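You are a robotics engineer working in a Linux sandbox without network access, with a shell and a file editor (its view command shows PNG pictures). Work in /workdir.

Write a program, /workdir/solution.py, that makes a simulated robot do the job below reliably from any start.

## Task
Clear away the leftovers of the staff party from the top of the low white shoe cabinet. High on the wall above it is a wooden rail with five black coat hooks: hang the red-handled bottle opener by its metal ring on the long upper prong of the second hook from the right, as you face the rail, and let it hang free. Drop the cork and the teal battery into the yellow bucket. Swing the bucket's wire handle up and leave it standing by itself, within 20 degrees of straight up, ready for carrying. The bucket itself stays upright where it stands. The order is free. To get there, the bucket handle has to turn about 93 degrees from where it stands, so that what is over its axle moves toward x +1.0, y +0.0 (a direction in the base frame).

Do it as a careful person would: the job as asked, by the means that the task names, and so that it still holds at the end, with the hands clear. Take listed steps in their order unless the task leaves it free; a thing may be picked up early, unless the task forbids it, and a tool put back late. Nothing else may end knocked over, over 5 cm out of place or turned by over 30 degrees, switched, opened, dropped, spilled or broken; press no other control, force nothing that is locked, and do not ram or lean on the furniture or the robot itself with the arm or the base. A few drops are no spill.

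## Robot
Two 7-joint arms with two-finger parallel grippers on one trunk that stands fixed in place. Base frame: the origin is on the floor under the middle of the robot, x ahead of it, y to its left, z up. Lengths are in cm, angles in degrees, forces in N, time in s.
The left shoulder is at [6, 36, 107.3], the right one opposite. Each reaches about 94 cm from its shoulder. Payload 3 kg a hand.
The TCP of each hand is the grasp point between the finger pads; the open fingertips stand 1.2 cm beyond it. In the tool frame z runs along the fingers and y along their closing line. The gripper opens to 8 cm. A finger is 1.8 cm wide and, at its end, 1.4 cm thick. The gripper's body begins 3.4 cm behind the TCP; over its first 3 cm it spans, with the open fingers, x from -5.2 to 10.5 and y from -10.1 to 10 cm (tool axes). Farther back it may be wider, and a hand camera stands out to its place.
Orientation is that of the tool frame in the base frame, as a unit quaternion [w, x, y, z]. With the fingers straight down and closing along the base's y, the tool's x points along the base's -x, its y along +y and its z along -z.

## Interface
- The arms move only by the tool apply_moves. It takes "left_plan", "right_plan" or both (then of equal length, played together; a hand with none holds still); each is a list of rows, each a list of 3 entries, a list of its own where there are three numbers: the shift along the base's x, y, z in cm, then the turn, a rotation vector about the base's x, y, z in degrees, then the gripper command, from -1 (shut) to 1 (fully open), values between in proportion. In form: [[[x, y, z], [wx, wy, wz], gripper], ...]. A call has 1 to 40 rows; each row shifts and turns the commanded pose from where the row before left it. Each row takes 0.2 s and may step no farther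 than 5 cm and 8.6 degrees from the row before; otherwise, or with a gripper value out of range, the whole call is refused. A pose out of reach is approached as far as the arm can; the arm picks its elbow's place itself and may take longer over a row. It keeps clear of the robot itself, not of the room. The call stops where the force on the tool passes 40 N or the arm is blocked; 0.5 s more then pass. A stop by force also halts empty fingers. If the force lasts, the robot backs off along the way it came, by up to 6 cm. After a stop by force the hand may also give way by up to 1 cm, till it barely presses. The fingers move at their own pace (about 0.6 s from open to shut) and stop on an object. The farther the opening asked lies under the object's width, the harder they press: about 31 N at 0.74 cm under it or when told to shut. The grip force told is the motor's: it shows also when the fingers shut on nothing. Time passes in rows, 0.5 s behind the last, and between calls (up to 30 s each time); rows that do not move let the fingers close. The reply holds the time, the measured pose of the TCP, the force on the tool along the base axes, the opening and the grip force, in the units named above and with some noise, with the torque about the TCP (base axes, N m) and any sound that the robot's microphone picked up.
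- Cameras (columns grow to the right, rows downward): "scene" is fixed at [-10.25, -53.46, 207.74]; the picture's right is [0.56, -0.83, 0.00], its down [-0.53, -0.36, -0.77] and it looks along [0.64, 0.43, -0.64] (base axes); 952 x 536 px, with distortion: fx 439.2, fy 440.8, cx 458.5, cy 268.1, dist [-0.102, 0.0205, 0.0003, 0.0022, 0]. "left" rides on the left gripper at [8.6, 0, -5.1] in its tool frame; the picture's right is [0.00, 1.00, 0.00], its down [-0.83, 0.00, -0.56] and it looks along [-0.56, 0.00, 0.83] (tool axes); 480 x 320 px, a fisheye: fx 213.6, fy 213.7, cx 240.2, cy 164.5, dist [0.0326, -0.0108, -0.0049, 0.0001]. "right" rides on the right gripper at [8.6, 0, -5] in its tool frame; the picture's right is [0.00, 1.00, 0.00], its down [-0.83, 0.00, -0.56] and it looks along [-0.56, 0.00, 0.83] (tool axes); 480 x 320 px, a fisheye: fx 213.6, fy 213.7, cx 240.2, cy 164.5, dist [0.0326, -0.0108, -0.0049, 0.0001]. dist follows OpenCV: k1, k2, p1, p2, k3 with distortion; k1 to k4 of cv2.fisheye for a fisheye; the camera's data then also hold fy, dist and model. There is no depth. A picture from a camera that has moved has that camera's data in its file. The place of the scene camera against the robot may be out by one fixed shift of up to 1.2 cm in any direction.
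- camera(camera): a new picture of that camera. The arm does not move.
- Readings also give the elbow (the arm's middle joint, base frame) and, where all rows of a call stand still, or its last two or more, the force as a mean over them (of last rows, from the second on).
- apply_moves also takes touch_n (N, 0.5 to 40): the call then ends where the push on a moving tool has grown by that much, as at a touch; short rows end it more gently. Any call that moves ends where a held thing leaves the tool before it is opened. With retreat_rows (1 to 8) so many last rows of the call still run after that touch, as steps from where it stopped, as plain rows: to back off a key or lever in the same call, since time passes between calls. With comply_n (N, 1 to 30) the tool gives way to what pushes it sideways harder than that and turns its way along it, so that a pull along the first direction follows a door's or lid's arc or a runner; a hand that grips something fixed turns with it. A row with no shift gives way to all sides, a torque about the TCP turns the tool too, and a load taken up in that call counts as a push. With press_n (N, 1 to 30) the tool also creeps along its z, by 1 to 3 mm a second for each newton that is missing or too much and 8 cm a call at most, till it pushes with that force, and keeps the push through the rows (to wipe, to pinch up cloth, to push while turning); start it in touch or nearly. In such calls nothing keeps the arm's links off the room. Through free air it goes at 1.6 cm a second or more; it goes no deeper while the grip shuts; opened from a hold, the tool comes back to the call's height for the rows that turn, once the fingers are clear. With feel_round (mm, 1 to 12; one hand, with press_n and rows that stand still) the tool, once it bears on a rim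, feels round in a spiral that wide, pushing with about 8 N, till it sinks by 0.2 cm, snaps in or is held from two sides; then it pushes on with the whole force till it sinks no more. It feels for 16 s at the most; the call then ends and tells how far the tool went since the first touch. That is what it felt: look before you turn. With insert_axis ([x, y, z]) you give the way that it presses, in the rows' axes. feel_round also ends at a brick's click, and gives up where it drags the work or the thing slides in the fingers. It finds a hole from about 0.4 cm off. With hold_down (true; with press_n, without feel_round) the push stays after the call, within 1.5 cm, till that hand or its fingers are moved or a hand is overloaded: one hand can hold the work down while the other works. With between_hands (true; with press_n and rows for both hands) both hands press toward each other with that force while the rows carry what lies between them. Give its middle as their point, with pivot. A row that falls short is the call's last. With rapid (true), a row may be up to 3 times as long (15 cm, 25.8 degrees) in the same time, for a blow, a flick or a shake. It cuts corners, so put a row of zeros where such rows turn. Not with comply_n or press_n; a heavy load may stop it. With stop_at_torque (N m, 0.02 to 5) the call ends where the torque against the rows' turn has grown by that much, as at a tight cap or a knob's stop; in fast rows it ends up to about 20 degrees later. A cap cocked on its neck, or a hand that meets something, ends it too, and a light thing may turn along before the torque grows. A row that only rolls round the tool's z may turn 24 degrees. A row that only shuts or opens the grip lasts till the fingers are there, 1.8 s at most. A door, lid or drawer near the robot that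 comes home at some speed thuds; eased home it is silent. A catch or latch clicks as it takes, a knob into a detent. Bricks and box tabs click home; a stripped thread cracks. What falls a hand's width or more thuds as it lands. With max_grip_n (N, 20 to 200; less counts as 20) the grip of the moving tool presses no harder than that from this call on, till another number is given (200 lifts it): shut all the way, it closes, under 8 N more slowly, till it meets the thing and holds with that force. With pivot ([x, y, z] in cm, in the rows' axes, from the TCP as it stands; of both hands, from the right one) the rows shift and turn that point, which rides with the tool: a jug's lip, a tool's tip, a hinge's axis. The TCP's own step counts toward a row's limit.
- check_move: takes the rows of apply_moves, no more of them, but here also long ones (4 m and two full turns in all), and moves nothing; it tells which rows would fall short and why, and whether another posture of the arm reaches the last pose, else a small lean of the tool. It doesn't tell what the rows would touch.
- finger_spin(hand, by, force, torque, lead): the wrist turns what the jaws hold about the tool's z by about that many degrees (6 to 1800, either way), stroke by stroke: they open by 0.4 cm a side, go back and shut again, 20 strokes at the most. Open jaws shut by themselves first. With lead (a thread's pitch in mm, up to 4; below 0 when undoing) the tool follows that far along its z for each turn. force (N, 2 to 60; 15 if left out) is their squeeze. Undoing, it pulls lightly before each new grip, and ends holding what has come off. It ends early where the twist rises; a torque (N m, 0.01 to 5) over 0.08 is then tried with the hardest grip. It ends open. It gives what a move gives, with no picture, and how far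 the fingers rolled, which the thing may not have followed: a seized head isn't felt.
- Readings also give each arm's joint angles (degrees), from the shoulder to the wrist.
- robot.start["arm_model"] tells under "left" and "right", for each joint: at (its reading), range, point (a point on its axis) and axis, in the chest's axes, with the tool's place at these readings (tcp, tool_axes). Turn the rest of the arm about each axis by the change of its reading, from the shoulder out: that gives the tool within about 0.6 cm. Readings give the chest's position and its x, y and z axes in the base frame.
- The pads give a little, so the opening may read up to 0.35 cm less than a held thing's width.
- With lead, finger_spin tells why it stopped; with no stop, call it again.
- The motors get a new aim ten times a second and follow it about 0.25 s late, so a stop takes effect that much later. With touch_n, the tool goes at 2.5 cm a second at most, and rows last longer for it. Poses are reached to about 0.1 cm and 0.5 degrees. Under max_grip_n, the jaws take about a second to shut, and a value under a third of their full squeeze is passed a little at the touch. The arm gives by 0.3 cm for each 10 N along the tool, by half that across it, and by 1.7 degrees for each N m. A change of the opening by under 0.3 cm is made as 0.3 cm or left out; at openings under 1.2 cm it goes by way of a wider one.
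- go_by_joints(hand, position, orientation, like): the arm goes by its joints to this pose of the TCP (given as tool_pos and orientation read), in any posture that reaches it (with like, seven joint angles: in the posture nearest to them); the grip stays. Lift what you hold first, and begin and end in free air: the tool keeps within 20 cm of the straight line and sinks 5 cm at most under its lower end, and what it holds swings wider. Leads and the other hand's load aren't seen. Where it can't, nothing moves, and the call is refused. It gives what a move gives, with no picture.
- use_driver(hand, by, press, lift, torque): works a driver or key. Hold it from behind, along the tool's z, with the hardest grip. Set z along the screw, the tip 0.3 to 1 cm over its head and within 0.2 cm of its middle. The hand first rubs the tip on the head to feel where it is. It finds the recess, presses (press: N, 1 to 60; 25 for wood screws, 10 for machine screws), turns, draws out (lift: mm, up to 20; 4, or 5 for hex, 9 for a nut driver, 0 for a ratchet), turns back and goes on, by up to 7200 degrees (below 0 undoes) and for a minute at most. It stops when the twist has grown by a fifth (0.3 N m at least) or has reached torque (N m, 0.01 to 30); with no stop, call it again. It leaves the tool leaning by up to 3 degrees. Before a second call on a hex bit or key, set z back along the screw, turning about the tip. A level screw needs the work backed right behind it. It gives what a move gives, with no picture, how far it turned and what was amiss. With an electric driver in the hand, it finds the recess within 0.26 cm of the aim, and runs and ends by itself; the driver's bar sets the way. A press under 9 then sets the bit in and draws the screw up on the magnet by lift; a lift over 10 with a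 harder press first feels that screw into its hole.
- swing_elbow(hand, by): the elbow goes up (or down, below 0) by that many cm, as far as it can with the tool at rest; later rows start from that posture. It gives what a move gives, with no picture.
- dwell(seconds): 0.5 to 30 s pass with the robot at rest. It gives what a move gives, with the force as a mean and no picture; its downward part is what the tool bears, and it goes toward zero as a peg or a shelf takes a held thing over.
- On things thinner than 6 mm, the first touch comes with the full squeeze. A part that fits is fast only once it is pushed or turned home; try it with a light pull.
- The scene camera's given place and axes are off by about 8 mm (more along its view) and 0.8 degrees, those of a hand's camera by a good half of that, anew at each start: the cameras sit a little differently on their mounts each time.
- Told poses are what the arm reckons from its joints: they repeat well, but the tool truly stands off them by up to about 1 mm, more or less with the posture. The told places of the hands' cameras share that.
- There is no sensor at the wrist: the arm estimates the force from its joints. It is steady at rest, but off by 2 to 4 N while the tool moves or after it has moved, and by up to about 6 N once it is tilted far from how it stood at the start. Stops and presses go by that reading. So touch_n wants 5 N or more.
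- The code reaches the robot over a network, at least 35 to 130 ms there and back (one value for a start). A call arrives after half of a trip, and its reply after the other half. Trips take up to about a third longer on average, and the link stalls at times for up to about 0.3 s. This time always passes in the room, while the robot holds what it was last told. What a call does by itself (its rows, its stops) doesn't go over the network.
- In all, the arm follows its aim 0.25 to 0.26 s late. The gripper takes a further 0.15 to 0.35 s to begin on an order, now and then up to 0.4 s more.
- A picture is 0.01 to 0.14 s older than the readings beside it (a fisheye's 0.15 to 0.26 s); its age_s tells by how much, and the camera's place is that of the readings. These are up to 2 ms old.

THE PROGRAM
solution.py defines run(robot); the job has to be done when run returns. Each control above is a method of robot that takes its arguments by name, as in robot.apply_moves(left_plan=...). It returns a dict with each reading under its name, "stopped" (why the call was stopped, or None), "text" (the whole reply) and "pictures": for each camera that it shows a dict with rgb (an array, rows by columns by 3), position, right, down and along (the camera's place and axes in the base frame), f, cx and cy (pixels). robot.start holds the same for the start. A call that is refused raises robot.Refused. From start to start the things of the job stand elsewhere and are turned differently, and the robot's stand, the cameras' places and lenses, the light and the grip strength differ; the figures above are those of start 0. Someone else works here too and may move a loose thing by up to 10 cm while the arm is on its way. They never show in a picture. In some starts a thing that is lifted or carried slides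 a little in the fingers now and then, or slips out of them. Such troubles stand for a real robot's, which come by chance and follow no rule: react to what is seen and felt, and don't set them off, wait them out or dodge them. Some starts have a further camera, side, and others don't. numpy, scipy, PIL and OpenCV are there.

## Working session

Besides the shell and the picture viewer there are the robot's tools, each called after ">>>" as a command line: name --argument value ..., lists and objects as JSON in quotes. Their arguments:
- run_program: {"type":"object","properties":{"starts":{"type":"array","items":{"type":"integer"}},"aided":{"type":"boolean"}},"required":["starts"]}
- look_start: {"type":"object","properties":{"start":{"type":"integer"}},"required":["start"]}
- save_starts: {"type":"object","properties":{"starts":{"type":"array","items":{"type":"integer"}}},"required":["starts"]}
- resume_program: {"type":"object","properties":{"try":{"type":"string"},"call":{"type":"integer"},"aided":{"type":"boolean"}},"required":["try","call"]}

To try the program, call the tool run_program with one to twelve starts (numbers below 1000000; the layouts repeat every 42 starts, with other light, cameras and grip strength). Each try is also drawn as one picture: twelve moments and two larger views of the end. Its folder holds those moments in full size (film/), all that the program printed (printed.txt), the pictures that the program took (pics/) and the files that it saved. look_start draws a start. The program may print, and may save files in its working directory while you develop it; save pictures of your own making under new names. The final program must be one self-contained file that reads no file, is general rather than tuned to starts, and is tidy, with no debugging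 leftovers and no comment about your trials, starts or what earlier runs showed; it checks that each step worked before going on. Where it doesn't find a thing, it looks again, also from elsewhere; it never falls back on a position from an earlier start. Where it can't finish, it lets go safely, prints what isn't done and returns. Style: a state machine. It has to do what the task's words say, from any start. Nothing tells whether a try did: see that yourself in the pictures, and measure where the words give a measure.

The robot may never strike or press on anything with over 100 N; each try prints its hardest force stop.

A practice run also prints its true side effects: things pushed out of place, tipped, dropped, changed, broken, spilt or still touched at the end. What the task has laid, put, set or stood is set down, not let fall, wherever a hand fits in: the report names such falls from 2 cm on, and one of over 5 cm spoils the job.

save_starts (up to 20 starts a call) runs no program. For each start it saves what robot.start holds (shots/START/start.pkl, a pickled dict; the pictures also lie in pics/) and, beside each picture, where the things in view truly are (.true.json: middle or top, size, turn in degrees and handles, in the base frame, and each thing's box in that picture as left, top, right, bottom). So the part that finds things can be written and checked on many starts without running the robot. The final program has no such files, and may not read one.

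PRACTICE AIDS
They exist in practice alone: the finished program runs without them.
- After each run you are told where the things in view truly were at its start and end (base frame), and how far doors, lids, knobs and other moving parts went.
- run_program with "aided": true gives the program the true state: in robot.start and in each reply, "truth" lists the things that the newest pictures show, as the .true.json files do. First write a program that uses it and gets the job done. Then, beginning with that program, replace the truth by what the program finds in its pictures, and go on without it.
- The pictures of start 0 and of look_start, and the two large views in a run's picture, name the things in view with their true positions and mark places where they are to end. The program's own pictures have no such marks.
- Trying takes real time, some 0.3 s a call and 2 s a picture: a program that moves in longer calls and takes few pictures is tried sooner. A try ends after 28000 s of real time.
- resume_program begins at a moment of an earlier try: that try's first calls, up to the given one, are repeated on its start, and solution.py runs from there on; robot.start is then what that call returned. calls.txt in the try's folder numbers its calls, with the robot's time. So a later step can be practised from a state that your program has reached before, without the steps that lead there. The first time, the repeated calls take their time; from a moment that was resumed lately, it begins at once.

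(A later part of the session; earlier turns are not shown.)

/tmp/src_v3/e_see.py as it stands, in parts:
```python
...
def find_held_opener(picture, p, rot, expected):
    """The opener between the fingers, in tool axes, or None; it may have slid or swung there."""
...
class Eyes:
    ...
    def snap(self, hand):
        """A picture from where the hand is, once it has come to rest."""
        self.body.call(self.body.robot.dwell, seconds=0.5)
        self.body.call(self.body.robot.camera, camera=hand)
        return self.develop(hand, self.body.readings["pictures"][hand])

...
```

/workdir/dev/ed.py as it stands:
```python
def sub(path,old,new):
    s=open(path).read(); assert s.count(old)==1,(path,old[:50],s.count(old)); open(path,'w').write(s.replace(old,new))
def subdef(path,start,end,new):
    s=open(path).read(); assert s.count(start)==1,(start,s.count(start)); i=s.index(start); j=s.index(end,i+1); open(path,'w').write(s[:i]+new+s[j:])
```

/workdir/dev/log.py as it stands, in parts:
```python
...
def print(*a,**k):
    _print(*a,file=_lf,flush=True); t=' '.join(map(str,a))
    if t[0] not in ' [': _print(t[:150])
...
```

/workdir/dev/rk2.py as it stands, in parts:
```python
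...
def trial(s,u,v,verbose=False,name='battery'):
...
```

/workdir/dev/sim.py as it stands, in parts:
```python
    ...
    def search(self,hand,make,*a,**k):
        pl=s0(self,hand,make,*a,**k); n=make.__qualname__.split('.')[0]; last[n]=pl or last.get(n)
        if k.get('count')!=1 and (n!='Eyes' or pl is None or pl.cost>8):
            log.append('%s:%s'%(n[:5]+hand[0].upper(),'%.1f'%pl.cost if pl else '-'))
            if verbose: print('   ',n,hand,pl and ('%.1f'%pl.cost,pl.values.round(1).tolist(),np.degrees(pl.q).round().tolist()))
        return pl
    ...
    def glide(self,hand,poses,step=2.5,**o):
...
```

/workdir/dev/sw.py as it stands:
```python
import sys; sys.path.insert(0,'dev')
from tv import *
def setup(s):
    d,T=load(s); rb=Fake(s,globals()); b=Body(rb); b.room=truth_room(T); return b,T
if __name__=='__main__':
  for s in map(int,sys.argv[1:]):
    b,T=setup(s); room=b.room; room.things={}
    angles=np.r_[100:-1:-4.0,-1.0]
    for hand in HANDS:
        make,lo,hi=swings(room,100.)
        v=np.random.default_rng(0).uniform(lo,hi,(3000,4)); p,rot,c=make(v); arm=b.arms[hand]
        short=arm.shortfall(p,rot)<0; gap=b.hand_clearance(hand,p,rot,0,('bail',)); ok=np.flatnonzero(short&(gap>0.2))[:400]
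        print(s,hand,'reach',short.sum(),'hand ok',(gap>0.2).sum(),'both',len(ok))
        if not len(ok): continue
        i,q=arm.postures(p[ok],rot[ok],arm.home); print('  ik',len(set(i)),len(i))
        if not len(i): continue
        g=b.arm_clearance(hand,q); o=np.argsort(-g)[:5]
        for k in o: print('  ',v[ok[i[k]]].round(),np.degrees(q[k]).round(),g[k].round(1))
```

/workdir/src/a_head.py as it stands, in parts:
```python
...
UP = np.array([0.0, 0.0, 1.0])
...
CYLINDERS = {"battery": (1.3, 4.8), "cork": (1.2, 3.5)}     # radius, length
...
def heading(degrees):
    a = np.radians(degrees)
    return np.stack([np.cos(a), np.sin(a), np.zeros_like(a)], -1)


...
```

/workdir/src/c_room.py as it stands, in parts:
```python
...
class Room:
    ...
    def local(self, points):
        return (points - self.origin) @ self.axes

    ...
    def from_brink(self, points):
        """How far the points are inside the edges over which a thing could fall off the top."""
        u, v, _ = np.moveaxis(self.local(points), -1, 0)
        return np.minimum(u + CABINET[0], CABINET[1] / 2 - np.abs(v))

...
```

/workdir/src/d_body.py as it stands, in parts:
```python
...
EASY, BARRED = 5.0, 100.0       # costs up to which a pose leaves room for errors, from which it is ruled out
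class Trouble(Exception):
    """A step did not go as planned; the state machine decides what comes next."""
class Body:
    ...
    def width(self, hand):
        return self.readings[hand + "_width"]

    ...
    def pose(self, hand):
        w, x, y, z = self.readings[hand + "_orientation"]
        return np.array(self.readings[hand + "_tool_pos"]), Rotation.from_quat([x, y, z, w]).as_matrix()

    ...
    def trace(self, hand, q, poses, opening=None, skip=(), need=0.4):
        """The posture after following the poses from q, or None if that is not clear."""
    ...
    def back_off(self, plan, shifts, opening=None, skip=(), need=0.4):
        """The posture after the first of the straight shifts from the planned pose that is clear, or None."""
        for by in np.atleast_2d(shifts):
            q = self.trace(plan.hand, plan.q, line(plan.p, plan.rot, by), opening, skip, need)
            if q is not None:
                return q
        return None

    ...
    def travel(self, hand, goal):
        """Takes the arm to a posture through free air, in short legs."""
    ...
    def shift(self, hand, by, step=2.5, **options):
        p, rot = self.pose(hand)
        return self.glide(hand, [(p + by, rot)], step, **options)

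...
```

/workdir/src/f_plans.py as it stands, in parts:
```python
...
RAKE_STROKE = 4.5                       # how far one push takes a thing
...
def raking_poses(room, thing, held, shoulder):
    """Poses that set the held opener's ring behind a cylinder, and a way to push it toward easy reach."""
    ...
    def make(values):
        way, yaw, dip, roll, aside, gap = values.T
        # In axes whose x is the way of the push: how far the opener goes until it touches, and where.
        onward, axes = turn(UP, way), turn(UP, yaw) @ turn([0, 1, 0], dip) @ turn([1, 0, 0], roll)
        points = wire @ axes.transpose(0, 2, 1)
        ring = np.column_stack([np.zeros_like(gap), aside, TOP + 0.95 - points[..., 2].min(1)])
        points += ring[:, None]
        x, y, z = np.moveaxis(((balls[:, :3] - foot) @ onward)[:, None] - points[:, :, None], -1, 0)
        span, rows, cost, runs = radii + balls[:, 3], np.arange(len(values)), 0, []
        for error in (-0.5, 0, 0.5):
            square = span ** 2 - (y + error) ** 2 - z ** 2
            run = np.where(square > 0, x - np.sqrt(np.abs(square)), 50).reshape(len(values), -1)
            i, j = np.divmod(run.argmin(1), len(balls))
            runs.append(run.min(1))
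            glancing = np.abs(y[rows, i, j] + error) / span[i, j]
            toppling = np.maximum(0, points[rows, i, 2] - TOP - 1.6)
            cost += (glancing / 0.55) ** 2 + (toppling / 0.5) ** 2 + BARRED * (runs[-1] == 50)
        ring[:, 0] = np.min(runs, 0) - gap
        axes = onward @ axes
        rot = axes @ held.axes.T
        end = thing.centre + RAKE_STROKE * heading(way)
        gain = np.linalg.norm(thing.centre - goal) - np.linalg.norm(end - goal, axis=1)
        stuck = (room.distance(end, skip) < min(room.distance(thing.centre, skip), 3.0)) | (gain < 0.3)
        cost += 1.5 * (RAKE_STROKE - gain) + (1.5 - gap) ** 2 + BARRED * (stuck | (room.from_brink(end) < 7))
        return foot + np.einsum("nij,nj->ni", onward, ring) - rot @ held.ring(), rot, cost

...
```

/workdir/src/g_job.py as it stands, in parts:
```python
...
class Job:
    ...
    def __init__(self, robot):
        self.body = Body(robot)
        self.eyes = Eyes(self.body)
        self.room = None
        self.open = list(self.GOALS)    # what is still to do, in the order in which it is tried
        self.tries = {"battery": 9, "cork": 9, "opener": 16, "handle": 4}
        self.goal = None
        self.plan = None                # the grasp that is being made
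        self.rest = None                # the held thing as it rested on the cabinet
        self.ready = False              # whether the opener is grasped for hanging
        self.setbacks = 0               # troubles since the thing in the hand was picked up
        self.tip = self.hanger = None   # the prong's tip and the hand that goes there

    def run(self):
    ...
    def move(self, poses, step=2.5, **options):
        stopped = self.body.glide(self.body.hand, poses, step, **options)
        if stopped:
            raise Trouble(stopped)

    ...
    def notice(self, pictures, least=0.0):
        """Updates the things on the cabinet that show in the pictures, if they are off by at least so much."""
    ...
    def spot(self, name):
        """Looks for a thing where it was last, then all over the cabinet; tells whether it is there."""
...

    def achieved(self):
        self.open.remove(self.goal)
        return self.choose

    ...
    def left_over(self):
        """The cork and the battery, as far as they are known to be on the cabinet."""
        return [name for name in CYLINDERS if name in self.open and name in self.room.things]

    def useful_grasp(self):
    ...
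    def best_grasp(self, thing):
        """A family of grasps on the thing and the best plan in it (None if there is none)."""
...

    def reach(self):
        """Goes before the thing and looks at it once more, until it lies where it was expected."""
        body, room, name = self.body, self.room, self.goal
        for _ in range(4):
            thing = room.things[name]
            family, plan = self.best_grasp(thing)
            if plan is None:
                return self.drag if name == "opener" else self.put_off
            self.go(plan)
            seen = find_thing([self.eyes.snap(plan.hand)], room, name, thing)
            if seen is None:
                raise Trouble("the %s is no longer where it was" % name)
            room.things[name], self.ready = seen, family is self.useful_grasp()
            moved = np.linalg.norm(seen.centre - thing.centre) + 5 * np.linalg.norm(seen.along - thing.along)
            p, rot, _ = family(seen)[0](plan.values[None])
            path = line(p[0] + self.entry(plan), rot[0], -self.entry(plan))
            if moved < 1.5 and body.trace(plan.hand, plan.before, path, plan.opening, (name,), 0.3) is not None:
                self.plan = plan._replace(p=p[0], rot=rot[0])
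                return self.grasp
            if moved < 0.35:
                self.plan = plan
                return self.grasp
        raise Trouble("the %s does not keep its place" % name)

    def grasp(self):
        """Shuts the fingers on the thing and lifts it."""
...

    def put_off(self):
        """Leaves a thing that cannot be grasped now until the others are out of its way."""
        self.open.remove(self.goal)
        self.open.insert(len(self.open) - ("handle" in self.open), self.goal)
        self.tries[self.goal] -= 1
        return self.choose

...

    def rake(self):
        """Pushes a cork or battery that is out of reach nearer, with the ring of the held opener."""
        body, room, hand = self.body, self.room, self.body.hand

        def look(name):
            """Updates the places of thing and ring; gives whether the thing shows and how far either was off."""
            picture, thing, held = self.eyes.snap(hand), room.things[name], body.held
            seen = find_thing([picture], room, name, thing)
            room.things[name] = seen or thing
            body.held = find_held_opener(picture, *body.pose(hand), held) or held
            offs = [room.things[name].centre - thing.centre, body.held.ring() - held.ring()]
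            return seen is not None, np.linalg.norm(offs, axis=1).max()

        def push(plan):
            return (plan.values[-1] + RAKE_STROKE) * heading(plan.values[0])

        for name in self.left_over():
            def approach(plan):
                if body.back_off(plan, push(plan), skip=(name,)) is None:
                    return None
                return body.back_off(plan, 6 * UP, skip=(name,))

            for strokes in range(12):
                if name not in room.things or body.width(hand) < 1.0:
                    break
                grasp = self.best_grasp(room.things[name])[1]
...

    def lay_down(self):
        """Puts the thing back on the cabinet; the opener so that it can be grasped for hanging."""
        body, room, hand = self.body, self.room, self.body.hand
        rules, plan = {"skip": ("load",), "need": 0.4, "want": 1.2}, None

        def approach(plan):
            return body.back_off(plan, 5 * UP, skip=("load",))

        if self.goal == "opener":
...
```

```bash
cd /workdir; cut -c1-150 runs/020_start120/log.txt | grep -v "bucket 1\|bucket 2" | uniq | sed -n 9,175p | grep -v "see opener"
```

```text
[7|12s|cpu 4] locate battery right
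      see battery 1 [78.15  7.07 52.4 ] [0. 0. 1.]
      see battery 2 [78.17  7.01 52.4 ] [0. 0. 1.]
      see cork 2 [58.52 -5.2  51.75] [0. 0. 1.]
[19|33s|cpu 7] reach battery right
      plan cylinder_grasps right None
      plan cylinder_grasps left None
[19|33s|cpu 7] put_off battery right
[19|33s|cpu 7] locate cork right
      see cork 1 [58.21 -5.17 51.75] [0. 0. 1.]
      see cork 2 [58.27 -5.27 51.75] [0. 0. 1.]
      see battery 2 [78.04  6.89 52.4 ] [0. 0. 1.]
[26|45s|cpu 10] reach cork right
      plan cylinder_grasps right ('0.9', [-119.5, 0.2, -0.7, 1.1, 0.2], [28, 75, 2, 88, -5, 16, -27])
      see cork 1 [58.25 -5.37 51.75] [0. 0. 1.]
[30|50s|cpu 11] grasp cork right
      grip 2.05
[34|58s|cpu 11] drop cork right
      plan dropping_places right ('1.8', [47.0, 0.4, 28.3, 112.5, 0.0, 1.8], [51, 75, -8, 55, 15, 22, -189])
      stop: stopped (right hand): the held thing left the tool; the commanded pose [58.63 -2.78 74.59] [-0.7  1.5 -1.2]
drop: stopped (right hand): the held thing left the tool; the commanded pose is now the measured one
[36|64s|cpu 13] recover cork right
[38|68s|cpu 13] locate cork right
      see cork None (1)
      see cork 1 [74.14  7.51 51.2 ] [0.9  0.44 0.  ]
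      see cork 2 [74.45  7.71 51.2 ] [0.84 0.54 0.  ]
      see battery 2 [78.17  6.87 52.4 ] [0. 0. 1.]
[49|84s|cpu 16] reach cork right
      plan cylinder_grasps right None
      plan cylinder_grasps left None
      plan cylinder_grasps right None
      plan cylinder_grasps left None
[49|84s|cpu 17] put_off cork right
[49|84s|cpu 17] find_hook opener right
      tip [ -7.92 -13.66 169.98] [ 71.66  -3.93 169.98] right
[69|113s|cpu 21] locate opener right
      see battery 2 [78.08  6.91 52.4 ] [0. 0. 1.]
      see cork 2 [74.18  7.74 51.2 ] [0.84 0.54 0.  ]
[80|129s|cpu 24] reach opener right
      plan opener_grasps right None
      plan opener_grasps right ('6.0', [-0.6, -0.1, -17.5, -0.7, 0.8], [23, 94, 2, 54, 2, 15, -11])
      plan opener_grasps left None
[84|136s|cpu 26] grasp opener right
      grip 1.94
[88|144s|cpu 26] lay_down opener right
      plan laying_places right ('3.1', [-25.4, -26.7, 66.0], [51, 81, -15, 81, -28, 52, -30])
      stop: stopped in row 8 (right hand): the force on the tool changed by as muc [ 54.05 -16.21  51.75] [-2.7  0.2  1.7]
[94|156s|cpu 27] locate opener right
      see battery 2 [78.2   7.09 52.4 ] [0. 0. 1.]
      see cork 2 [74.27  7.85 51.2 ] [0.86 0.51 0.  ]
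[101|167s|cpu 29] reach opener right
      plan opener_grasps right ('3.4', [-1.0, 0.0, 47.1, -4.6, 0.7], [53, 81, -18, 82, -24, 50, -32])
      plan opener_grasps right None
      plan opener_grasps right ('3.3', [-0.6, 0.0, -0.3, -2.7, 0.7], [26, 73, 3, 96, -15, 11, -56])
      plan opener_grasps left ('3.5', [0.6, 0.0, -0.1, -2.8, 0.6], [42, 81, -1, 74, 1, 25, -42])
[110|182s|cpu 33] grasp opener right
      grip 2.13
[114|190s|cpu 33] lay_down opener right
      plan laying_places right ('3.0', [-25.8, -27.3, -0.4], [51, 81, -15, 83, -27, 51, -30])
      stop: stopped in row 9 (right hand): the force on the tool changed by as muc [ 53.35 -14.74  51.75] [-2.9  0.8  1.1]
[119|199s|cpu 34] locate opener right
      see battery 2 [78.24  7.15 52.4 ] [0. 0. 1.]
      see cork 2 [74.47  7.99 51.2 ] [0.88 0.47 0.  ]
[125|208s|cpu 37] reach opener right
      plan opener_grasps right ('3.4', [-1.0, -0.0, 47.0, -4.6, 0.7], [53, 81, -17, 83, -25, 50, -31])
[130|215s|cpu 37] grasp opener right
      grip 2.17
[134|223s|cpu 37] rake opener right
      plan cylinder_grasps right None
      plan raking_poses right None
      plan cylinder_grasps right None
      plan raking_poses right ('2.0', [-99.2, 134.0, 53.8, 135.1, 0.1, 1.3], [27, 84, 4, 62, 127, 41, -181])
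      see cork None (1)
      held [5.47 0.04 8.27] was [ 5.71 -0.04  8.28] None
      see cork None (1)
      held [5.52 0.02 7.97] was [5.47 0.04 8.27] None
      see cork 1 [75.58  3.89 51.2 ] [0.91 0.42 0.  ]
      see cork 2 [75.6   3.77 51.2 ] [0.91 0.42 0.  ]
      see battery 2 [78.3   7.02 52.4 ] [0. 0. 1.]
      see cork 2 [75.6   3.77 51.2 ] [0.91 0.42 0.  ]
      plan cylinder_grasps right None
      plan raking_poses right ('3.9', [-85.6, 89.1, 59.3, 65.6, -1.0, 1.4], [14, 85, 29, 67, 25, 8, -134])
      see cork 1 [75.6   3.54 51.2 ] [0.94 0.35 0.  ]
      held [5.32 0.08 8.11] was [5.52 0.02 7.97] None
      see cork 1 [76.87  1.19 51.2 ] [0.83 0.55 0.  ]
      held [ 4.67 -0.12  8.96] was [5.32 0.08 8.11] None
      plan cylinder_grasps right None
      plan raking_poses right ('2.1', [-126.3, 149.0, 69.0, 146.1, -1.1, 0.6], [25, 83, 8, 55, 141, 14, -167])
      see cork None (1)
      held [5.35 0.05 7.95] was [ 4.67 -0.12  8.96] None
      plan cylinder_grasps right None
      plan raking_poses right ('1.9', [-128.1, 158.3, 67.0, 154.5, -1.1, 1.0], [18, 88, 19, 50, 152, 14, -185])
      see cork None (1)
      held [5.53 0.02 7.85] was [5.35 0.05 7.95] None
      see cork None (1)
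      held [5.48 0.14 8.33] was [5.53 0.02 7.85] None
      see cork 1 [73.57 -2.55 51.2 ] [0.68 0.73 0.  ]
      see cork 2 [73.6 -2.7 51.2] [0.69 0.72 0.  ]
      see battery 2 [78.08  6.98 52.4 ] [0. 0. 1.]
      see cork 2 [73.6 -2.7 51.2] [0.69 0.72 0.  ]
      plan cylinder_grasps right ('7.3', [18.4, -5.1, -29.4, 0.4, 0.6], [20, 98, 10, 53, 4, 1, -35])
      plan cylinder_grasps right None
      plan raking_poses right ('0.6', [-138.2, 95.4, 84.8, 96.8, -0.7, 1.1], [28, 82, 0, 70, 1, -12, -11])
      see cork None (1)
      held [ 5.52 -0.    7.39] was [5.48 0.14 8.33] None
      plan cylinder_grasps right ('7.3', [180.0, -6.3, -27.4, 0.4, 0.6], [21, 97, 8, 52, -5, 3, -25])
      plan cylinder_grasps right None
[201|338s|cpu 57] hang opener right
      plan threading_poses right ('1.4', [1.1, 48.6, -0.3], [49, 8, -27, 69, -71, 16, -102])
      held [4.55 0.03 8.03] was [ 5.52 -0.    7.39] None
      plan threading_poses right ('1.5', [-2.3, 47.1, 0.2], [54, 9, -30, 67, -99, 23, -78])
      held [4.61 0.03 8.  ] was [4.55 0.03 8.03] None
      stop: stopped in row 6 (right hand): the force on the tool changed by as muc [ 67.06  -3.61 160.01] [-4.2  7.5 -4.9]
[218|367s|cpu 59] check_hook opener right
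[223|374s|cpu 60] locate battery right
      see battery 1 [78.13  7.03 52.4 ] [0. 0. 1.]
      see battery 2 [78.18  6.98 52.4 ] [0. 0. 1.]
      see cork 2 [73.79 -2.68 51.2 ] [0.69 0.72 0.  ]
[236|396s|cpu 62] reach battery right
      plan cylinder_grasps right None
      plan cylinder_grasps left None
[236|396s|cpu 62] put_off battery right
[236|396s|cpu 62] locate cork right
      see cork 1 [73.51 -2.66 51.2 ] [0.7  0.71 0.  ]
      see cork 2 [73.63 -2.75 51.2 ] [0.69 0.73 0.  ]
      see battery 2 [78.11  6.94 52.4 ] [0. 0. 1.]
[245|409s|cpu 64] reach cork right
      plan cylinder_grasps right ('7.6', [118.4, -7.5, -26.9, 0.4, 0.7], [21, 97, 6, 53, -5, 3, -24])
      plan cylinder_grasps left None
      plan cylinder_grasps right None
      plan cylinder_grasps left None
      see cork 1 [73.22 -3.06 51.2 ] [0.7  0.72 0.  ]
[249|415s|cpu 66] grasp cork right
      grip 2.2
[253|423s|cpu 66] drop cork right
      plan dropping_places right ('1.8', [39.1, -0.8, 25.9, -163.3, 0.7, 1.3], [54, 74, -13, 57, 18, 25, -180])
[264|443s|cpu 67] check_bucket cork right
[267|446s|cpu 68] locate battery right
      see battery 1 [78.12  7.05 52.4 ] [0. 0. 1.]
      see battery 2 [78.18  6.97 52.4 ] [0. 0. 1.]
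[279|468s|cpu 70] reach battery right
      plan cylinder_grasps right None
      plan cylinder_grasps left None
[279|468s|cpu 71] put_off battery right
[279|468s|cpu 71] locate battery right
      see battery 1 [78.13  7.06 52.4 ] [0. 0. 1.]
      see battery 2 [78.18  6.99 52.4 ] [0. 0. 1.]
[289|488s|cpu 73] reach battery right
      plan cylinder_grasps right None
      plan cylinder_grasps left None
[289|488s|cpu 73] put_off battery right
[289|488s|cpu 73] locate battery right
      see battery 1 [78.12  7.02 52.4 ] [0. 0. 1.]
      see battery 2 [78.16  6.96 52.4 ] [0. 0. 1.]
```

```bash
cd /workdir; cut -c1-150 runs/020_start78/log.txt | grep -v "bucket 1\|bucket 2" | uniq | grep -v "see opener" | sed -n '/rake opener/,$p' | head -90
```

```text
[113|182s|cpu 26] rake opener right
      plan cylinder_grasps right None
      plan raking_poses right ('5.0', [-91.9, 105.9, 52.6, 85.9, -1.4, 1.2], [30, 87, 6, 52, 89, 24, -173])
      stop: stopped (right hand): the held thing left the tool; the commanded pose [ 57.19 -13.86  64.61] [0.5 2.8 1.9]
rake: stopped (right hand): the held thing left the tool; the commanded pose is now the measured one
[114|186s|cpu 28] recover opener right
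[116|190s|cpu 28] locate opener right
      see battery None (2)
[123|200s|cpu 30] reach opener right
      plan opener_grasps right None
      plan opener_grasps right ('3.3', [0.5, -0.0, -0.4, -3.1, 0.8], [23, 73, -2, 97, 12, 10, -10])
      plan opener_grasps left None
[126|204s|cpu 32] grasp opener right
      grip 2.17
[130|212s|cpu 32] lay_down opener right
      plan laying_places right ('3.1', [-24.7, -27.6, -96.1], [53, 81, -19, 86, -29, 45, -32])
      stop: stopped in row 8 (right hand): the force on the tool changed by as muc [ 54.5  -14.91  51.9 ] [2.5 0.3 1.4]
[136|225s|cpu 33] locate opener right
      see battery 2 [77.91  6.66 52.4 ] [0. 0. 1.]
[142|233s|cpu 35] reach opener right
      plan opener_grasps right ('3.4', [-1.0, -0.0, 47.1, -4.6, 0.7], [52, 80, -17, 85, -32, 47, -31])
[148|240s|cpu 35] grasp opener right
      grip 2.18
[152|248s|cpu 35] rake opener right
      plan cylinder_grasps right None
      plan raking_poses right ('4.6', [-93.8, 111.4, 50.1, 88.6, -1.3, 1.1], [27, 87, 9, 53, 91, 26, -181])
      see battery 1 [78.18  6.96 52.4 ] [0. 0. 1.]
      held [5.94 0.09 7.92] was [5.82 0.07 8.16] None
      see battery 1 [78.72  2.85 52.4 ] [0. 0. 1.]
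      held [5.97 0.07 7.82] was [5.94 0.09 7.92] None
      plan cylinder_grasps right None
      plan raking_poses right ('4.8', [-90.7, 82.7, 55.2, 63.7, -1.5, 1.5], [25, 88, 19, 54, 66, 5, -155])
      see battery 1 [79.24  3.15 51.3 ] [0.4  0.92 0.  ]
      held [5.97 0.1  7.97] was [5.97 0.07 7.82] None
      plan cylinder_grasps right None
      plan raking_poses right ('6.9', [-93.2, 141.2, 46.3, -148.2, -1.0, 1.3], [48, 93, -25, 54, -149, 36, -145])
rake: no clear way for the right arm
[168|275s|cpu 52] recover opener right
[169|291s|cpu 52] rake opener right
      plan cylinder_grasps right None
      plan raking_poses right ('4.8', [-92.3, 124.8, 60.0, 148.4, -1.7, 1.1], [25, 86, 7, 56, 148, 31, -177])
      see battery None (1)
      held [5.92 0.06 7.88] was [5.97 0.1  7.97] None
      see battery None (1)
      held [5.99 0.06 7.87] was [5.92 0.06 7.88] None
      see battery 1 [75.52 -0.07 51.3 ] [0.04 1.   0.  ]
      see battery 2 [75.67 -0.07 51.3 ] [0.04 1.   0.  ]
      plan cylinder_grasps right None
      plan raking_poses right ('1.0', [-124.7, 104.6, 73.9, 105.3, -0.8, 1.3], [30, 92, -4, 58, -11, -18, -8])
      see battery None (1)
      held [ 5.64 -0.04  8.17] was [5.99 0.06 7.87] None
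      see battery None (1)
      held [4.86 0.12 8.73] was [ 5.64 -0.04  8.17] None
      see battery 1 [73.75 -3.14 51.3 ] [-0.05  1.    0.  ]
      see battery 2 [73.93 -3.05 51.3 ] [ 0.04 -1.    0.  ]
      see battery 2 [73.93 -3.05 51.3 ] [-0.04  1.    0.  ]
      plan cylinder_grasps right None
      plan raking_poses right ('0.5', [-126.3, 124.5, 77.8, 123.1, -1.9, 1.4], [20, 82, 8, 74, -18, -15, -17])
      see battery 1 [73.76 -3.22 51.3 ] [-0.09 -1.    0.  ]
      held [5.04 0.   8.5 ] was [4.86 0.12 8.73] None
      see battery None (1)
      held [4.81 0.02 9.17] was [5.04 0.   8.5 ] None
      see battery 1 [69.9 -7.7 51.3] [ 0.29 -0.96  0.  ]
      see battery 2 [69.96 -7.66 51.3 ] [ 0.29 -0.96  0.  ]
      plan cylinder_grasps right ('4.0', [-32.6, -5.9, 6.1, 1.1, 0.5], [23, 89, 2, 59, -19, 29, -68])
      plan cylinder_grasps right ('2.5', [63.8, 0.0, -4.2, 1.1, 0.5], [25, 89, -2, 58, 3, 29, 6])
[226|382s|cpu 67] hang opener right
      plan threading_poses right ('1.5', [-0.8, 48.6, 0.4], [30, 4, -2, 72, -97, 23, -83])
      held [ 4.45 -0.09  8.95] was [4.81 0.02 9.17] None
      stop: stopped in row 5 (right hand): the force on the tool changed by as muc [ 65.75  -4.28 160.4 ] [3.9 2.1 2.6]
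[239|405s|cpu 69] check_hook opener right
[243|411s|cpu 69] locate battery right
      see battery 1 [69.96 -7.7  51.3 ] [ 0.31 -0.95  0.  ]
      see battery 2 [70.02 -7.61 51.3 ] [ 0.27 -0.96  0.  ]
[253|425s|cpu 71] reach battery right
      plan cylinder_grasps right ('4.2', [-20.1, -6.0, 7.9, 1.2, 0.5], [25, 89, 0, 57, -17, 30, -66])
      plan cylinder_grasps left None
      plan cylinder_grasps right ('2.5', [178.5, 0.0, -7.4, 1.3, 0.4], [30, 88, -7, 61, 13, 24, 3])
      see battery 1 [69.97 -7.58 51.3 ] [ 0.31 -0.95  0.  ]
[257|431s|cpu 73] grasp battery right
      grip 4.74
[261|439s|cpu 73] drop battery right
      plan dropping_places right ('2.0', [42.2, -0.4, 32.8, -23.5, 0.0, 1.4], [53, 76, -10, 56, 16, 16, -183])
[270|458s|cpu 74] check_bucket battery right
[273|460s|cpu 74] swing handle right
      bail [180.62  93.22] None
      plan swings right ('0.5', [29.3, 69.6, -1.2, -0.6], [80, 71, -24, 76, -69, 38, -47])
      grip 0.0
[288|495s|cpu 77] check_handle handle right
      bail [-179.38    0.5 ] None
```

```bash
cd /workdir; cat dev/sim.py dev/map.py
```

```text
# kinematic run of the whole state machine with true perception
import sys,time,copy; sys.path.insert(0,'dev')
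from fake import *
src=''.join(open(f).read() for f in sorted(glob.glob('src/*.py')))+open('dev/aid.py').read()
def simulate(s,verbose=False,tweak=None):
    ns={}; exec(src,ns); g=type('G',(),ns); UP=ns['UP']; rb=Fake(s,ns); d,T=load(s); true=ns['truth_room'](T); log=[]
    W=dict(true.things); W['opener']=ns['resting']('opener',False,[*T['bottle opener']['centre'][:2],T['bottle opener']['yaw']])
    if tweak: tweak(ns,true,W)
    for n in('cork','battery'):
        if n not in W: W[n]=ns['resting'](n,True,true.place([-20,-33,0]))
    tips=true.place([[-8,-13.9+13.9*(i-1),170] for i in range(5)])
    class Pic: pass
    def develop(self,hand,data):
        p=Pic(); P,R=self.body.pose(hand); p.position=P+R@[8.6,0,-5]; return p
    ns['Eyes'].develop=develop
    ns['find_bucket']=lambda pics:true.bucket.copy()
    ns['find_cabinet']=lambda pics,b,known=None:ns['Room'](*true.origin[:2],true.yaw)
    ns['find_thing']=lambda pics,room,name,e=None:copy.deepcopy(W.get(name))
    ns['shows_in_bucket']=lambda p,r,n:n not in W
    ns['shows_on_hook']=lambda p,r,t:'opener' not in W
    ns['find_held_opener']=lambda pic,p,R,e:e
    ns['prong_tips']=lambda p,r:tips
    ns['find_bail']=lambda p,r,ways,angles:(ns['bearing'](-true.ahead),93 if len(angles)==1 else 0)
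    B=ns['Body']; grip0=B.grip; glide0=B.glide; s0=B.search; job=ns['Job'](rb); state=[None]; last={}
    def search(self,hand,make,*a,**k):
        pl=s0(self,hand,make,*a,**k); n=make.__qualname__.split('.')[0]; last[n]=pl or last.get(n)
        if k.get('count')!=1 and (n!='Eyes' or pl is None or pl.cost>8):
            log.append('%s:%s'%(n[:5]+hand[0].upper(),'%.1f'%pl.cost if pl else '-'))
            if verbose: print('   ',n,hand,pl and ('%.1f'%pl.cost,pl.values.round(1).tolist(),np.degrees(pl.q).round().tolist()))
        return pl
    def grip(self,hand,o):
        grip0(self,hand,o)
        if o==0 and state[0]=='grasp': W.pop(job.goal); self.opening[hand]=2.2; grip0(self,hand,2.2)
        if state[0]=='lay_down': W[job.goal]=ns['resting'](job.goal,False,[*job.room.things[job.goal].centre[:2],ns['bearing'](job.room.things[job.goal].along)])
        return self.width(hand)
    def glide(self,hand,poses,step=2.5,**o):
        p0,R0=self.pose(hand)
        if o.get('touch_n')==5.5: glide0(self,hand,[((2*p0+poses[0][0])/3,R0)],step); return 'touch'
        if o.get('touch_n')==6: poses=[(poses[0][0]+(0.3 if state[0]=='drag' else 0.6)*UP,R0)]
        r=glide0(self,hand,poses,step,**o); by=self.pose(hand)[0]-p0
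        if state[0]=='drag' and o.get('touch_n')==15:
            t=W['opener']; ring=t.ring(); tail=t.centre-4*t.along
            for k in range(20): ring=ring+by/20; tail=ring+9.3*ns['unit'](tail-ring)
            a=ns['unit'](ring-tail); W['opener']=ns['resting']('opener',False,[*(ring-5.3*a)[:2],ns['bearing'](a)])
        if state[0]=='rake' and o.get('touch_n')==8:
            n=min((n for n in W),key=lambda n:np.linalg.norm(W[n].centre-p0)); W[n].centre=W[n].centre+5*ns['unit'](by); log.append(str(true.local(W[n].centre)[:2].round(1)))
        return r
    B.search,B.grip,B.glide=search,grip,glide
    for k in 'locate find_hook reach grasp put_off drag rake lay_down drop swing hang recover let_go'.split():
        def wrap(f,k=k):
            def w(self):
                state[0]=k
                if k in('put_off','drag','lay_down','recover','let_go'): log.append(k.upper())
                if verbose: print(k,self.goal)
                try: return f(self)
                except ns['Trouble'] as t: log.append('!%s!'%t); raise
                finally: state[0]=None
            w.__name__=k; return w
        setattr(ns['Job'],k,wrap(getattr(ns['Job'],k)))
    ns['print']=lambda *a:None
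    t=time.time(); job.run()
    print(s,'OPEN %s'%job.open if job.open else 'ok','%.0fs'%(time.time()-t),' '.join(log)[:700],flush=True)
if __name__=='__main__':
    for s in sys.argv[1:]:
        if s!='v': simulate(int(s),'v' in sys.argv)
import sys; sys.path.insert(0,'dev')
from sw import *
def placements():
    seen={}
    for s in range(42):
        d,T=load(s); seen.setdefault(tuple(np.round(T['bucket']['centre'][:2],0)),[]).append(s)
    return seen
def way_in(b,plan,name,opening):
    _, closing, fingers = plan.rot.T; up = unit(UP - closing[2] * closing)
    return b.back_off(plan, 7*np.array([-fingers, unit(up - fingers), up]), opening, (name, "load"))
if __name__=='__main__':
    P=placements(); keys=sorted(P)[int(sys.argv[1])::2]; out={}
    for k in keys:
        b,T=setup(P[k][0]); room=b.room; room.things={}; print(k,P[k]); 
        for u in(-1.6,-3,-5,-8,-12,-18,-26):
            row=''
            for v in range(34,-36,-4):
                c=room.place([u,v,0]); d=np.linalg.norm((c-room.bucket)[:2])
                if d<12.2: row+='  O'; continue
                if v>10: row+='   '; continue
                t=resting('battery',True,c); best=None
                for h in HANDS:
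                    pl=b.search(h,*cylinder_grasps(t),approach=lambda p:way_in(b,p,'battery',4.6),opening=4.6,skip=('battery','load'))
                    if pl: best=pl; break
                row+='%3.0f'%best.cost if best else '  #'; out[P[k][0],u,v]=best and best.cost
            print('%5.1f'%u,row,flush=True)
    pickle.dump(out,open('/tmp/map%s.pkl'%sys.argv[1],'wb'))
```

```bash
cd /workdir; export OMP_NUM_THREADS=1 OPENBLAS_NUM_THREADS=1; python3 - <<'E'
import sys; sys.path.insert(0,'dev')
from ed import *
subdef('src/g_job.py','    def rake(self):','    def lay_down(self):','''    def rake(self):
        """Works with the held opener on a cork or battery that is out of reach, until that can be grasped."""
        body = self.body
        if body.width(body.hand) < 1.0:
            raise Trouble("the opener has slipped out")
        if body.held.centre @ body.held.along > 5.6:    # it has slid to the end of its handle
            return self.lay_down
        grasps = {name: self.best_grasp(self.room.things[name])[1] for name in self.left_over()}
        easy = any(grasp and grasp.cost < EASY + self.strokes / 2 for grasp in grasps.values())
        if not easy and self.strokes < 24 and any(self.stroke(name) for name in grasps):
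            self.strokes += 1
            return self.rake
        if not any(grasps.values()):
            return self.hang
        self.defer()
        return self.lay_down

''')
sub('src/g_job.py','''    def put_off(self):
        """Leaves a thing that cannot be grasped now until the others are out of its way."""
        self.open.remove(self.goal)
        self.open.insert(len(self.open) - ("handle" in self.open), self.goal)
        self.tries[self.goal] -= 1
''','''    def put_off(self):
        """Leaves a thing that cannot be grasped now until the others are out of its way."""
        self.defer()
        self.tries[self.goal] -= 1
''')
sub('src/g_job.py','''    def achieved(self):
''','''    def defer(self):
        """Moves the goal behind the other things; the handle stays last."""
        self.open.remove(self.goal)
        self.open.insert(len(self.open) - ("handle" in self.open), self.goal)

    def achieved(self):
''')
sub('src/g_job.py','''        """The cork and the battery, as far as they are known to be on the cabinet."""
        return [name for name in CYLINDERS if name in self.open and name in self.room.things]
''','''        """The cork and the battery, as far as they are known to be on the cabinet and not given up."""
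        return [name for name in CYLINDERS if name in self.open and name in self.room.things and self.tries[name] > 0]
''')
sub('src/g_job.py','''    def reach(self):
''','''    def stroke(self, name):
        """Pushes the thing a little way with the held opener's ring; tells whether there was a way to try."""
        body, room, hand = self.body, self.room, self.body.hand

        def family():
            return raking_poses(room, room.things[name], body.held, body.arms[hand].shoulder)

        def push(plan):
            return (plan.values[-1] + RAKE_STROKE) * heading(plan.values[0])

        def approach(plan):
            if body.back_off(plan, push(plan), skip=(name,)) is None:
                return None
            return body.back_off(plan, 6 * UP, skip=(name,))

        plan = body.search(hand, *family(), approach, skip=(name,), need=0.45, want=1.0)
        if plan is None:
            return False
        body.travel(hand, plan.before)
        picture = self.eyes.snap(hand)
        self.notice([picture], 1.0)
        body.held = find_held_opener(picture, *body.pose(hand), body.held) or body.held
        (p,), (rot,), _ = family()[0](plan.values[None])
        path = [(p + 6 * UP, rot), (p, rot), (p + push(plan), rot)]
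        if np.linalg.norm(p - plan.p) < 3 and body.trace(hand, plan.before, path, skip=(name,), need=0.2) is not None:
            self.move(path[:1], 1.0)
            body.glide(hand, path[1:2], 0.5, touch_n=7)
            body.shift(hand, push(plan), 0.4, touch_n=8)
            body.shift(hand, 6 * UP - 0.2 * push(plan), 1.0)
            self.spot(name)
        return True

    def reach(self):
''')
sub('src/g_job.py','''        self.setbacks = 0               # troubles since the thing in the hand was picked up
''','''        self.setbacks = 0               # troubles since the thing in the hand was picked up
        self.strokes = 0                # pushes tried with the opener's ring
''')
sub('src/g_job.py','{"battery": 9, "cork": 9, "opener": 16, "handle": 4}','{"battery": 12, "cork": 12, "opener": 20, "handle": 4}')
sub('src/f_plans.py','''        cost += 1.5 * (RAKE_STROKE - gain) + (1.5 - gap) ** 2 + BARRED * (stuck | (room.from_brink(end) < 7))
''','''        falling = room.from_brink(end) < min(room.from_brink(thing.centre) + 2, 7)
        cost += 1.5 * (RAKE_STROKE - gain) + (1.5 - gap) ** 2 + BARRED * (stuck | falling)
''')
E
dev/mk.sh log; timeout 500 python3 dev/sim.py 36 40 2>&1 | tail; python3 - <<'E'
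import sys; sys.path.insert(0,'dev')
from rk2 import *
b,T=setup(40); l=b.room.local(np.array([87.9,17,0])); print(l, trial(40,l[0],l[1],True,'cork'))
print(trial(13,-26,-34,True))
E
```

```text
36 ok 69s cylinR:- cylinL:- PUT_OFF cylinR:1.0 droppR:1.7 openeR:- openeR:5.8 openeL:- LAY_DOWN layinR:3.1 openeR:3.5 cylinR:- rakinR:4.4 [-1.5 -7.9] cylinR:- rakinR:4.2 [ -1.7 -12.9] cylinR:- rakinR:3.7 [ -2.4 -17.9] cylinR:5.0 LAY_DOWN layinR:3.0 cylinR:5.1 cylinL:- droppR:2.1 openeR:3.5 threaR:1.3 swingR:0.6
40 ok 41s cylinL:0.9 droppL:0.9 cylinL:- cylinR:- PUT_OFF openeL:5.9 cylinL:- rakinL:1.9 [ -9.9 -22.5] cylinL:2.6 LAY_DOWN layinL:3.4 cylinL:2.6 cylinR:- droppL:0.9 openeL:3.6 threaL:1.4 swingL:0.9
[-10.43 -34.98   0.  ] ('ok 1.8', ['4[114.3, -120.7, 59.9, -121.1, -0.0, 1.2]>[-8.8, -30.8]', '3[147.4, -102.6, 75.4, -94.6, 0.6, 0.7]>[-9.8, -26.5]', '1[165.0, -180.0, 85.1, -180.0, -0.3, 1.4]>[-12.0, -22.6]'])
('ok 1.8', ['1[114.3, -38.9, 63.4, -44.3, 1.1, 1.3]>[-24.4, -29.8]'])
```

>>> run_program --starts '[82,120,162,166,204,208]'

```text
start 82: the program ran to its end; ended at 387 s after 238 calls; force stops 0; side effects: none; picture: runs/021_start82/film.png
truly, at the start (base frame, cm): bottle opener middle [69.3, 15.1, 51.2], turned -28.0 degrees; fourth coat hooks hook top [76.7, 35.7, 166.8], turned -45.0 degrees; battery middle [69.1, 37.7, 52.4], turned 80.0 degrees; bucket middle [49.5, 49.5, 63.2], turned -45.0 degrees; cork middle [84.5, 26.2, 51.7], turned -95.0 degrees; bucket handle middle [40.1, 40.1, 73.8], turned to 93.0 degrees (shut 93.0, open -93.0)
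truly, at the end (base frame, cm): bottle opener middle [75.1, 33.7, 161.0], turned 24.0 degrees; fourth coat hooks hook top [76.7, 35.7, 166.8], turned -45.0 degrees; battery middle [52.7, 50.4, 51.7], turned 150.0 degrees; bucket middle [50.0, 50.0, 63.2], turned -45.0 degrees; cork middle [43.1, 52.3, 51.5], turned -111.0 degrees; bucket handle middle [50.0, 50.0, 87.8], turned to 0.1 degrees (shut 93.0, open -93.0)
truly, parts that move: bucket handle turns from 93 (shut) to -93 (open) degrees: 93 at the start, 0.1 to 93 on the way, 0.1 at the end; shoe cabinet flap turns from 0 (shut) to 90 (open) degrees: -0 at the start, -0 to -0 on the way, -0 at the end
grasp: stopped in row 6 (left hand): the held thing left the tool; the commanded pose is now the measured one
END cpu 45 put_off lay_down

start 120: the program ran to its end; ended at 585 s after 321 calls; force stops 0; side effects: none; picture: runs/021_start120/film.png
truly, at the start (base frame, cm): bottle opener middle [71.6, -6.3, 51.2], turned -148.0 degrees; fourth coat hooks hook top [74.5, -4.0, 166.8], turned -90.0 degrees; battery middle [78.1, 6.9, 52.4], turned 11.0 degrees; bucket middle [65.0, 25.0, 63.2], turned -90.0 degrees; cork middle [58.4, -5.1, 51.7], turned -171.0 degrees; bucket handle middle [51.7, 25.0, 73.8], turned to 93.0 degrees (shut 93.0, open -93.0)
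truly, at the end (base frame, cm): bottle opener middle [71.6, -3.9, 161.3], turned 1.0 degrees; fourth coat hooks hook top [74.5, -4.0, 166.8], turned -90.0 degrees; battery middle [73.0, 22.6, 51.7], turned 136.0 degrees; bucket middle [65.5, 25.2, 63.2], turned -90.0 degrees; cork middle [64.0, 29.2, 51.5], turned 83.0 degrees; bucket handle middle [65.5, 25.2, 87.8], turned to 0.1 degrees (shut 93.0, open -93.0)
truly, parts that move: bucket handle turns from 93 (shut) to -93 (open) degrees: 93 at the start, 0.1 to 93 on the way, 0.1 at the end; shoe cabinet flap turns from 0 (shut) to 90 (open) degrees: -0 at the start, -0 to -0 on the way, -0 at the end
lay_down: no place to lay the opener down
lay_down: no place to lay the opener down
lay_down: no place to lay the opener down
lay_down: no place to lay the opener down
lay_down: no place to lay the opener down
lay_down: no place to lay the opener down
END cpu 87 put_off lay_down lay_down lay_down lay_down lay_down lay_down lay_down let_go

start 162: the program ran to its end; ended at 818 s after 499 calls; force stops 0; side effects: bottle opener on the floor; picture: runs/021_start162/film.png
truly, at the start (base frame, cm): bottle opener middle [71.6, -6.3, 51.2], turned -148.0 degrees; fourth coat hooks hook top [74.5, -4.0, 166.8], turned -90.0 degrees; battery middle [78.1, 6.9, 52.4], turned 11.0 degrees; bucket middle [65.0, 25.0, 63.2], turned -90.0 degrees; cork middle [58.4, -5.1, 51.7], turned -171.0 degrees; bucket handle middle [51.7, 25.0, 73.8], turned to 93.0 degrees (shut 93.0, open -93.0)
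truly, at the end (base frame, cm): bottle opener middle [20.7, -14.8, 0.7], turned -133.0 degrees; fourth coat hooks hook top [74.5, -4.0, 166.8], turned -90.0 degrees; battery middle [73.1, 24.9, 51.7], turned 20.0 degrees; bucket middle [65.4, 25.0, 63.2], turned -90.0 degrees; cork middle [62.6, 33.3, 51.5], turned -75.0 degrees; bucket handle middle [65.0, 25.0, 87.8], turned to 1.6 degrees (shut 93.0, open -93.0)
truly, parts that move: bucket handle turns from 93 (shut) to -93 (open) degrees: 93 at the start, 1.6 to 93 on the way, 1.6 at the end; shoe cabinet flap turns from 0 (shut) to 90 (open) degrees: -0 at the start, -0 to -0 on the way, -0 at the end
drop: stopped (right hand): the held thing left the tool; the commanded pose is now the measured one
grasp: stopped in row 6 (right hand): the held thing left the tool; the commanded pose is now the measured one
grasp: stopped in row 5 (right hand): the held thing left the tool; the commanded pose is now the measured one
grasp: stopped in row 6 (right hand): the held thing left the tool; the commanded pose is now the measured one
check_hook: the opener does not show on the hook
check_hook: the opener does not show on the hook
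check_hook: the opener does not show on the hook
check_hook: the opener does not show on the hook
check_hook: the opener does not show on the hook
Not done: the opener does not hang on its hook.
END cpu 103 put_off lay_down lay_down

start 166: the program ran to its end; ended at 437 s after 268 calls; force stops 0; side effects: none; picture: runs/021_start166/film.png
truly, at the start (base frame, cm): bottle opener middle [69.3, 15.1, 51.2], turned -28.0 degrees; fourth coat hooks hook top [76.7, 35.7, 166.8], turned -45.0 degrees; battery middle [69.1, 37.7, 52.4], turned 80.0 degrees; bucket middle [49.5, 49.5, 63.2], turned -45.0 degrees; cork middle [84.5, 26.2, 51.7], turned -95.0 degrees; bucket handle middle [40.1, 40.1, 73.8], turned to 93.0 degrees (shut 93.0, open -93.0)
truly, at the end (base frame, cm): bottle opener middle [74.7, 33.8, 161.2], turned 50.0 degrees; fourth coat hooks hook top [76.7, 35.7, 166.8], turned -45.0 degrees; battery middle [54.0, 48.4, 51.7], turned 70.0 degrees; bucket middle [49.8, 49.7, 63.2], turned -45.0 degrees; cork middle [44.9, 46.9, 51.5], turned -52.0 degrees; bucket handle middle [49.6, 49.6, 87.8], turned to 0.7 degrees (shut 93.0, open -93.0)
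truly, parts that move: bucket handle turns from 93 (shut) to -93 (open) degrees: 93 at the start, 0.7 to 93 on the way, 0.7 at the end; shoe cabinet flap turns from 0 (shut) to 90 (open) degrees: -0 at the start, -0 to -0 on the way, -0 at the end
hang: stopped (left hand): the held thing left the tool; the commanded pose is now the measured one
END cpu 48 put_off lay_down lay_down

start 204: the program ran to its end; ended at 491 s after 299 calls; force stops 0; side effects: none; picture: runs/021_start204/film.png
truly, at the start (base frame, cm): bottle opener middle [71.6, -6.3, 51.2], turned -148.0 degrees; fourth coat hooks hook top [74.5, -4.0, 166.8], turned -90.0 degrees; battery middle [78.1, 6.9, 52.4], turned 11.0 degrees; bucket middle [65.0, 25.0, 63.2], turned -90.0 degrees; cork middle [58.4, -5.1, 51.7], turned -171.0 degrees; bucket handle middle [51.7, 25.0, 73.8], turned to 93.0 degrees (shut 93.0, open -93.0)
truly, at the end (base frame, cm): bottle opener middle [71.7, -4.1, 161.3], turned -6.0 degrees; fourth coat hooks hook top [74.5, -4.0, 166.8], turned -90.0 degrees; battery middle [59.7, 20.5, 52.8], turned 65.0 degrees; bucket middle [65.0, 24.5, 63.2], turned -91.0 degrees; cork middle [66.8, 26.0, 52.1], turned 25.0 degrees; bucket handle middle [64.8, 24.5, 87.8], turned to 0.5 degrees (shut 93.0, open -93.0)
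truly, parts that move: bucket handle turns from 93 (shut) to -93 (open) degrees: 93 at the start, 0.5 to 93 on the way, 0.5 at the end; shoe cabinet flap turns from 0 (shut) to 90 (open) degrees: -0 at the start, -0 to -0 on the way, -0 at the end
END cpu 60 put_off lay_down lay_down

start 208: the program ran to its end; ended at 369 s after 213 calls; force stops 0; side effects: none; picture: runs/021_start208/film.png
truly, at the start (base frame, cm): bottle opener middle [69.3, 15.1, 51.2], turned -28.0 degrees; fourth coat hooks hook top [76.7, 35.7, 166.8], turned -45.0 degrees; battery middle [69.1, 37.7, 52.4], turned 80.0 degrees; bucket middle [49.5, 49.5, 63.2], turned -45.0 degrees; cork middle [84.5, 26.2, 51.7], turned -95.0 degrees; bucket handle middle [40.1, 40.1, 73.8], turned to 93.0 degrees (shut 93.0, open -93.0)
truly, at the end (base frame, cm): bottle opener middle [74.9, 33.7, 161.2], turned 37.0 degrees; fourth coat hooks hook top [76.7, 35.7, 166.8], turned -45.0 degrees; battery middle [54.4, 49.3, 51.7], turned 68.0 degrees; bucket middle [49.7, 49.7, 63.2], turned -45.0 degrees; cork middle [44.0, 49.9, 51.5], turned -88.0 degrees; bucket handle middle [49.6, 49.6, 87.8], turned to 0.8 degrees (shut 93.0, open -93.0)
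truly, parts that move: bucket handle turns from 93 (shut) to -93 (open) degrees: 93 at the start, 0.8 to 93 on the way, 0.8 at the end; shoe cabinet flap turns from 0 (shut) to 90 (open) degrees: -0 at the start, -0 to -0 on the way, -0 at the end
END cpu 42 put_off lay_down
```

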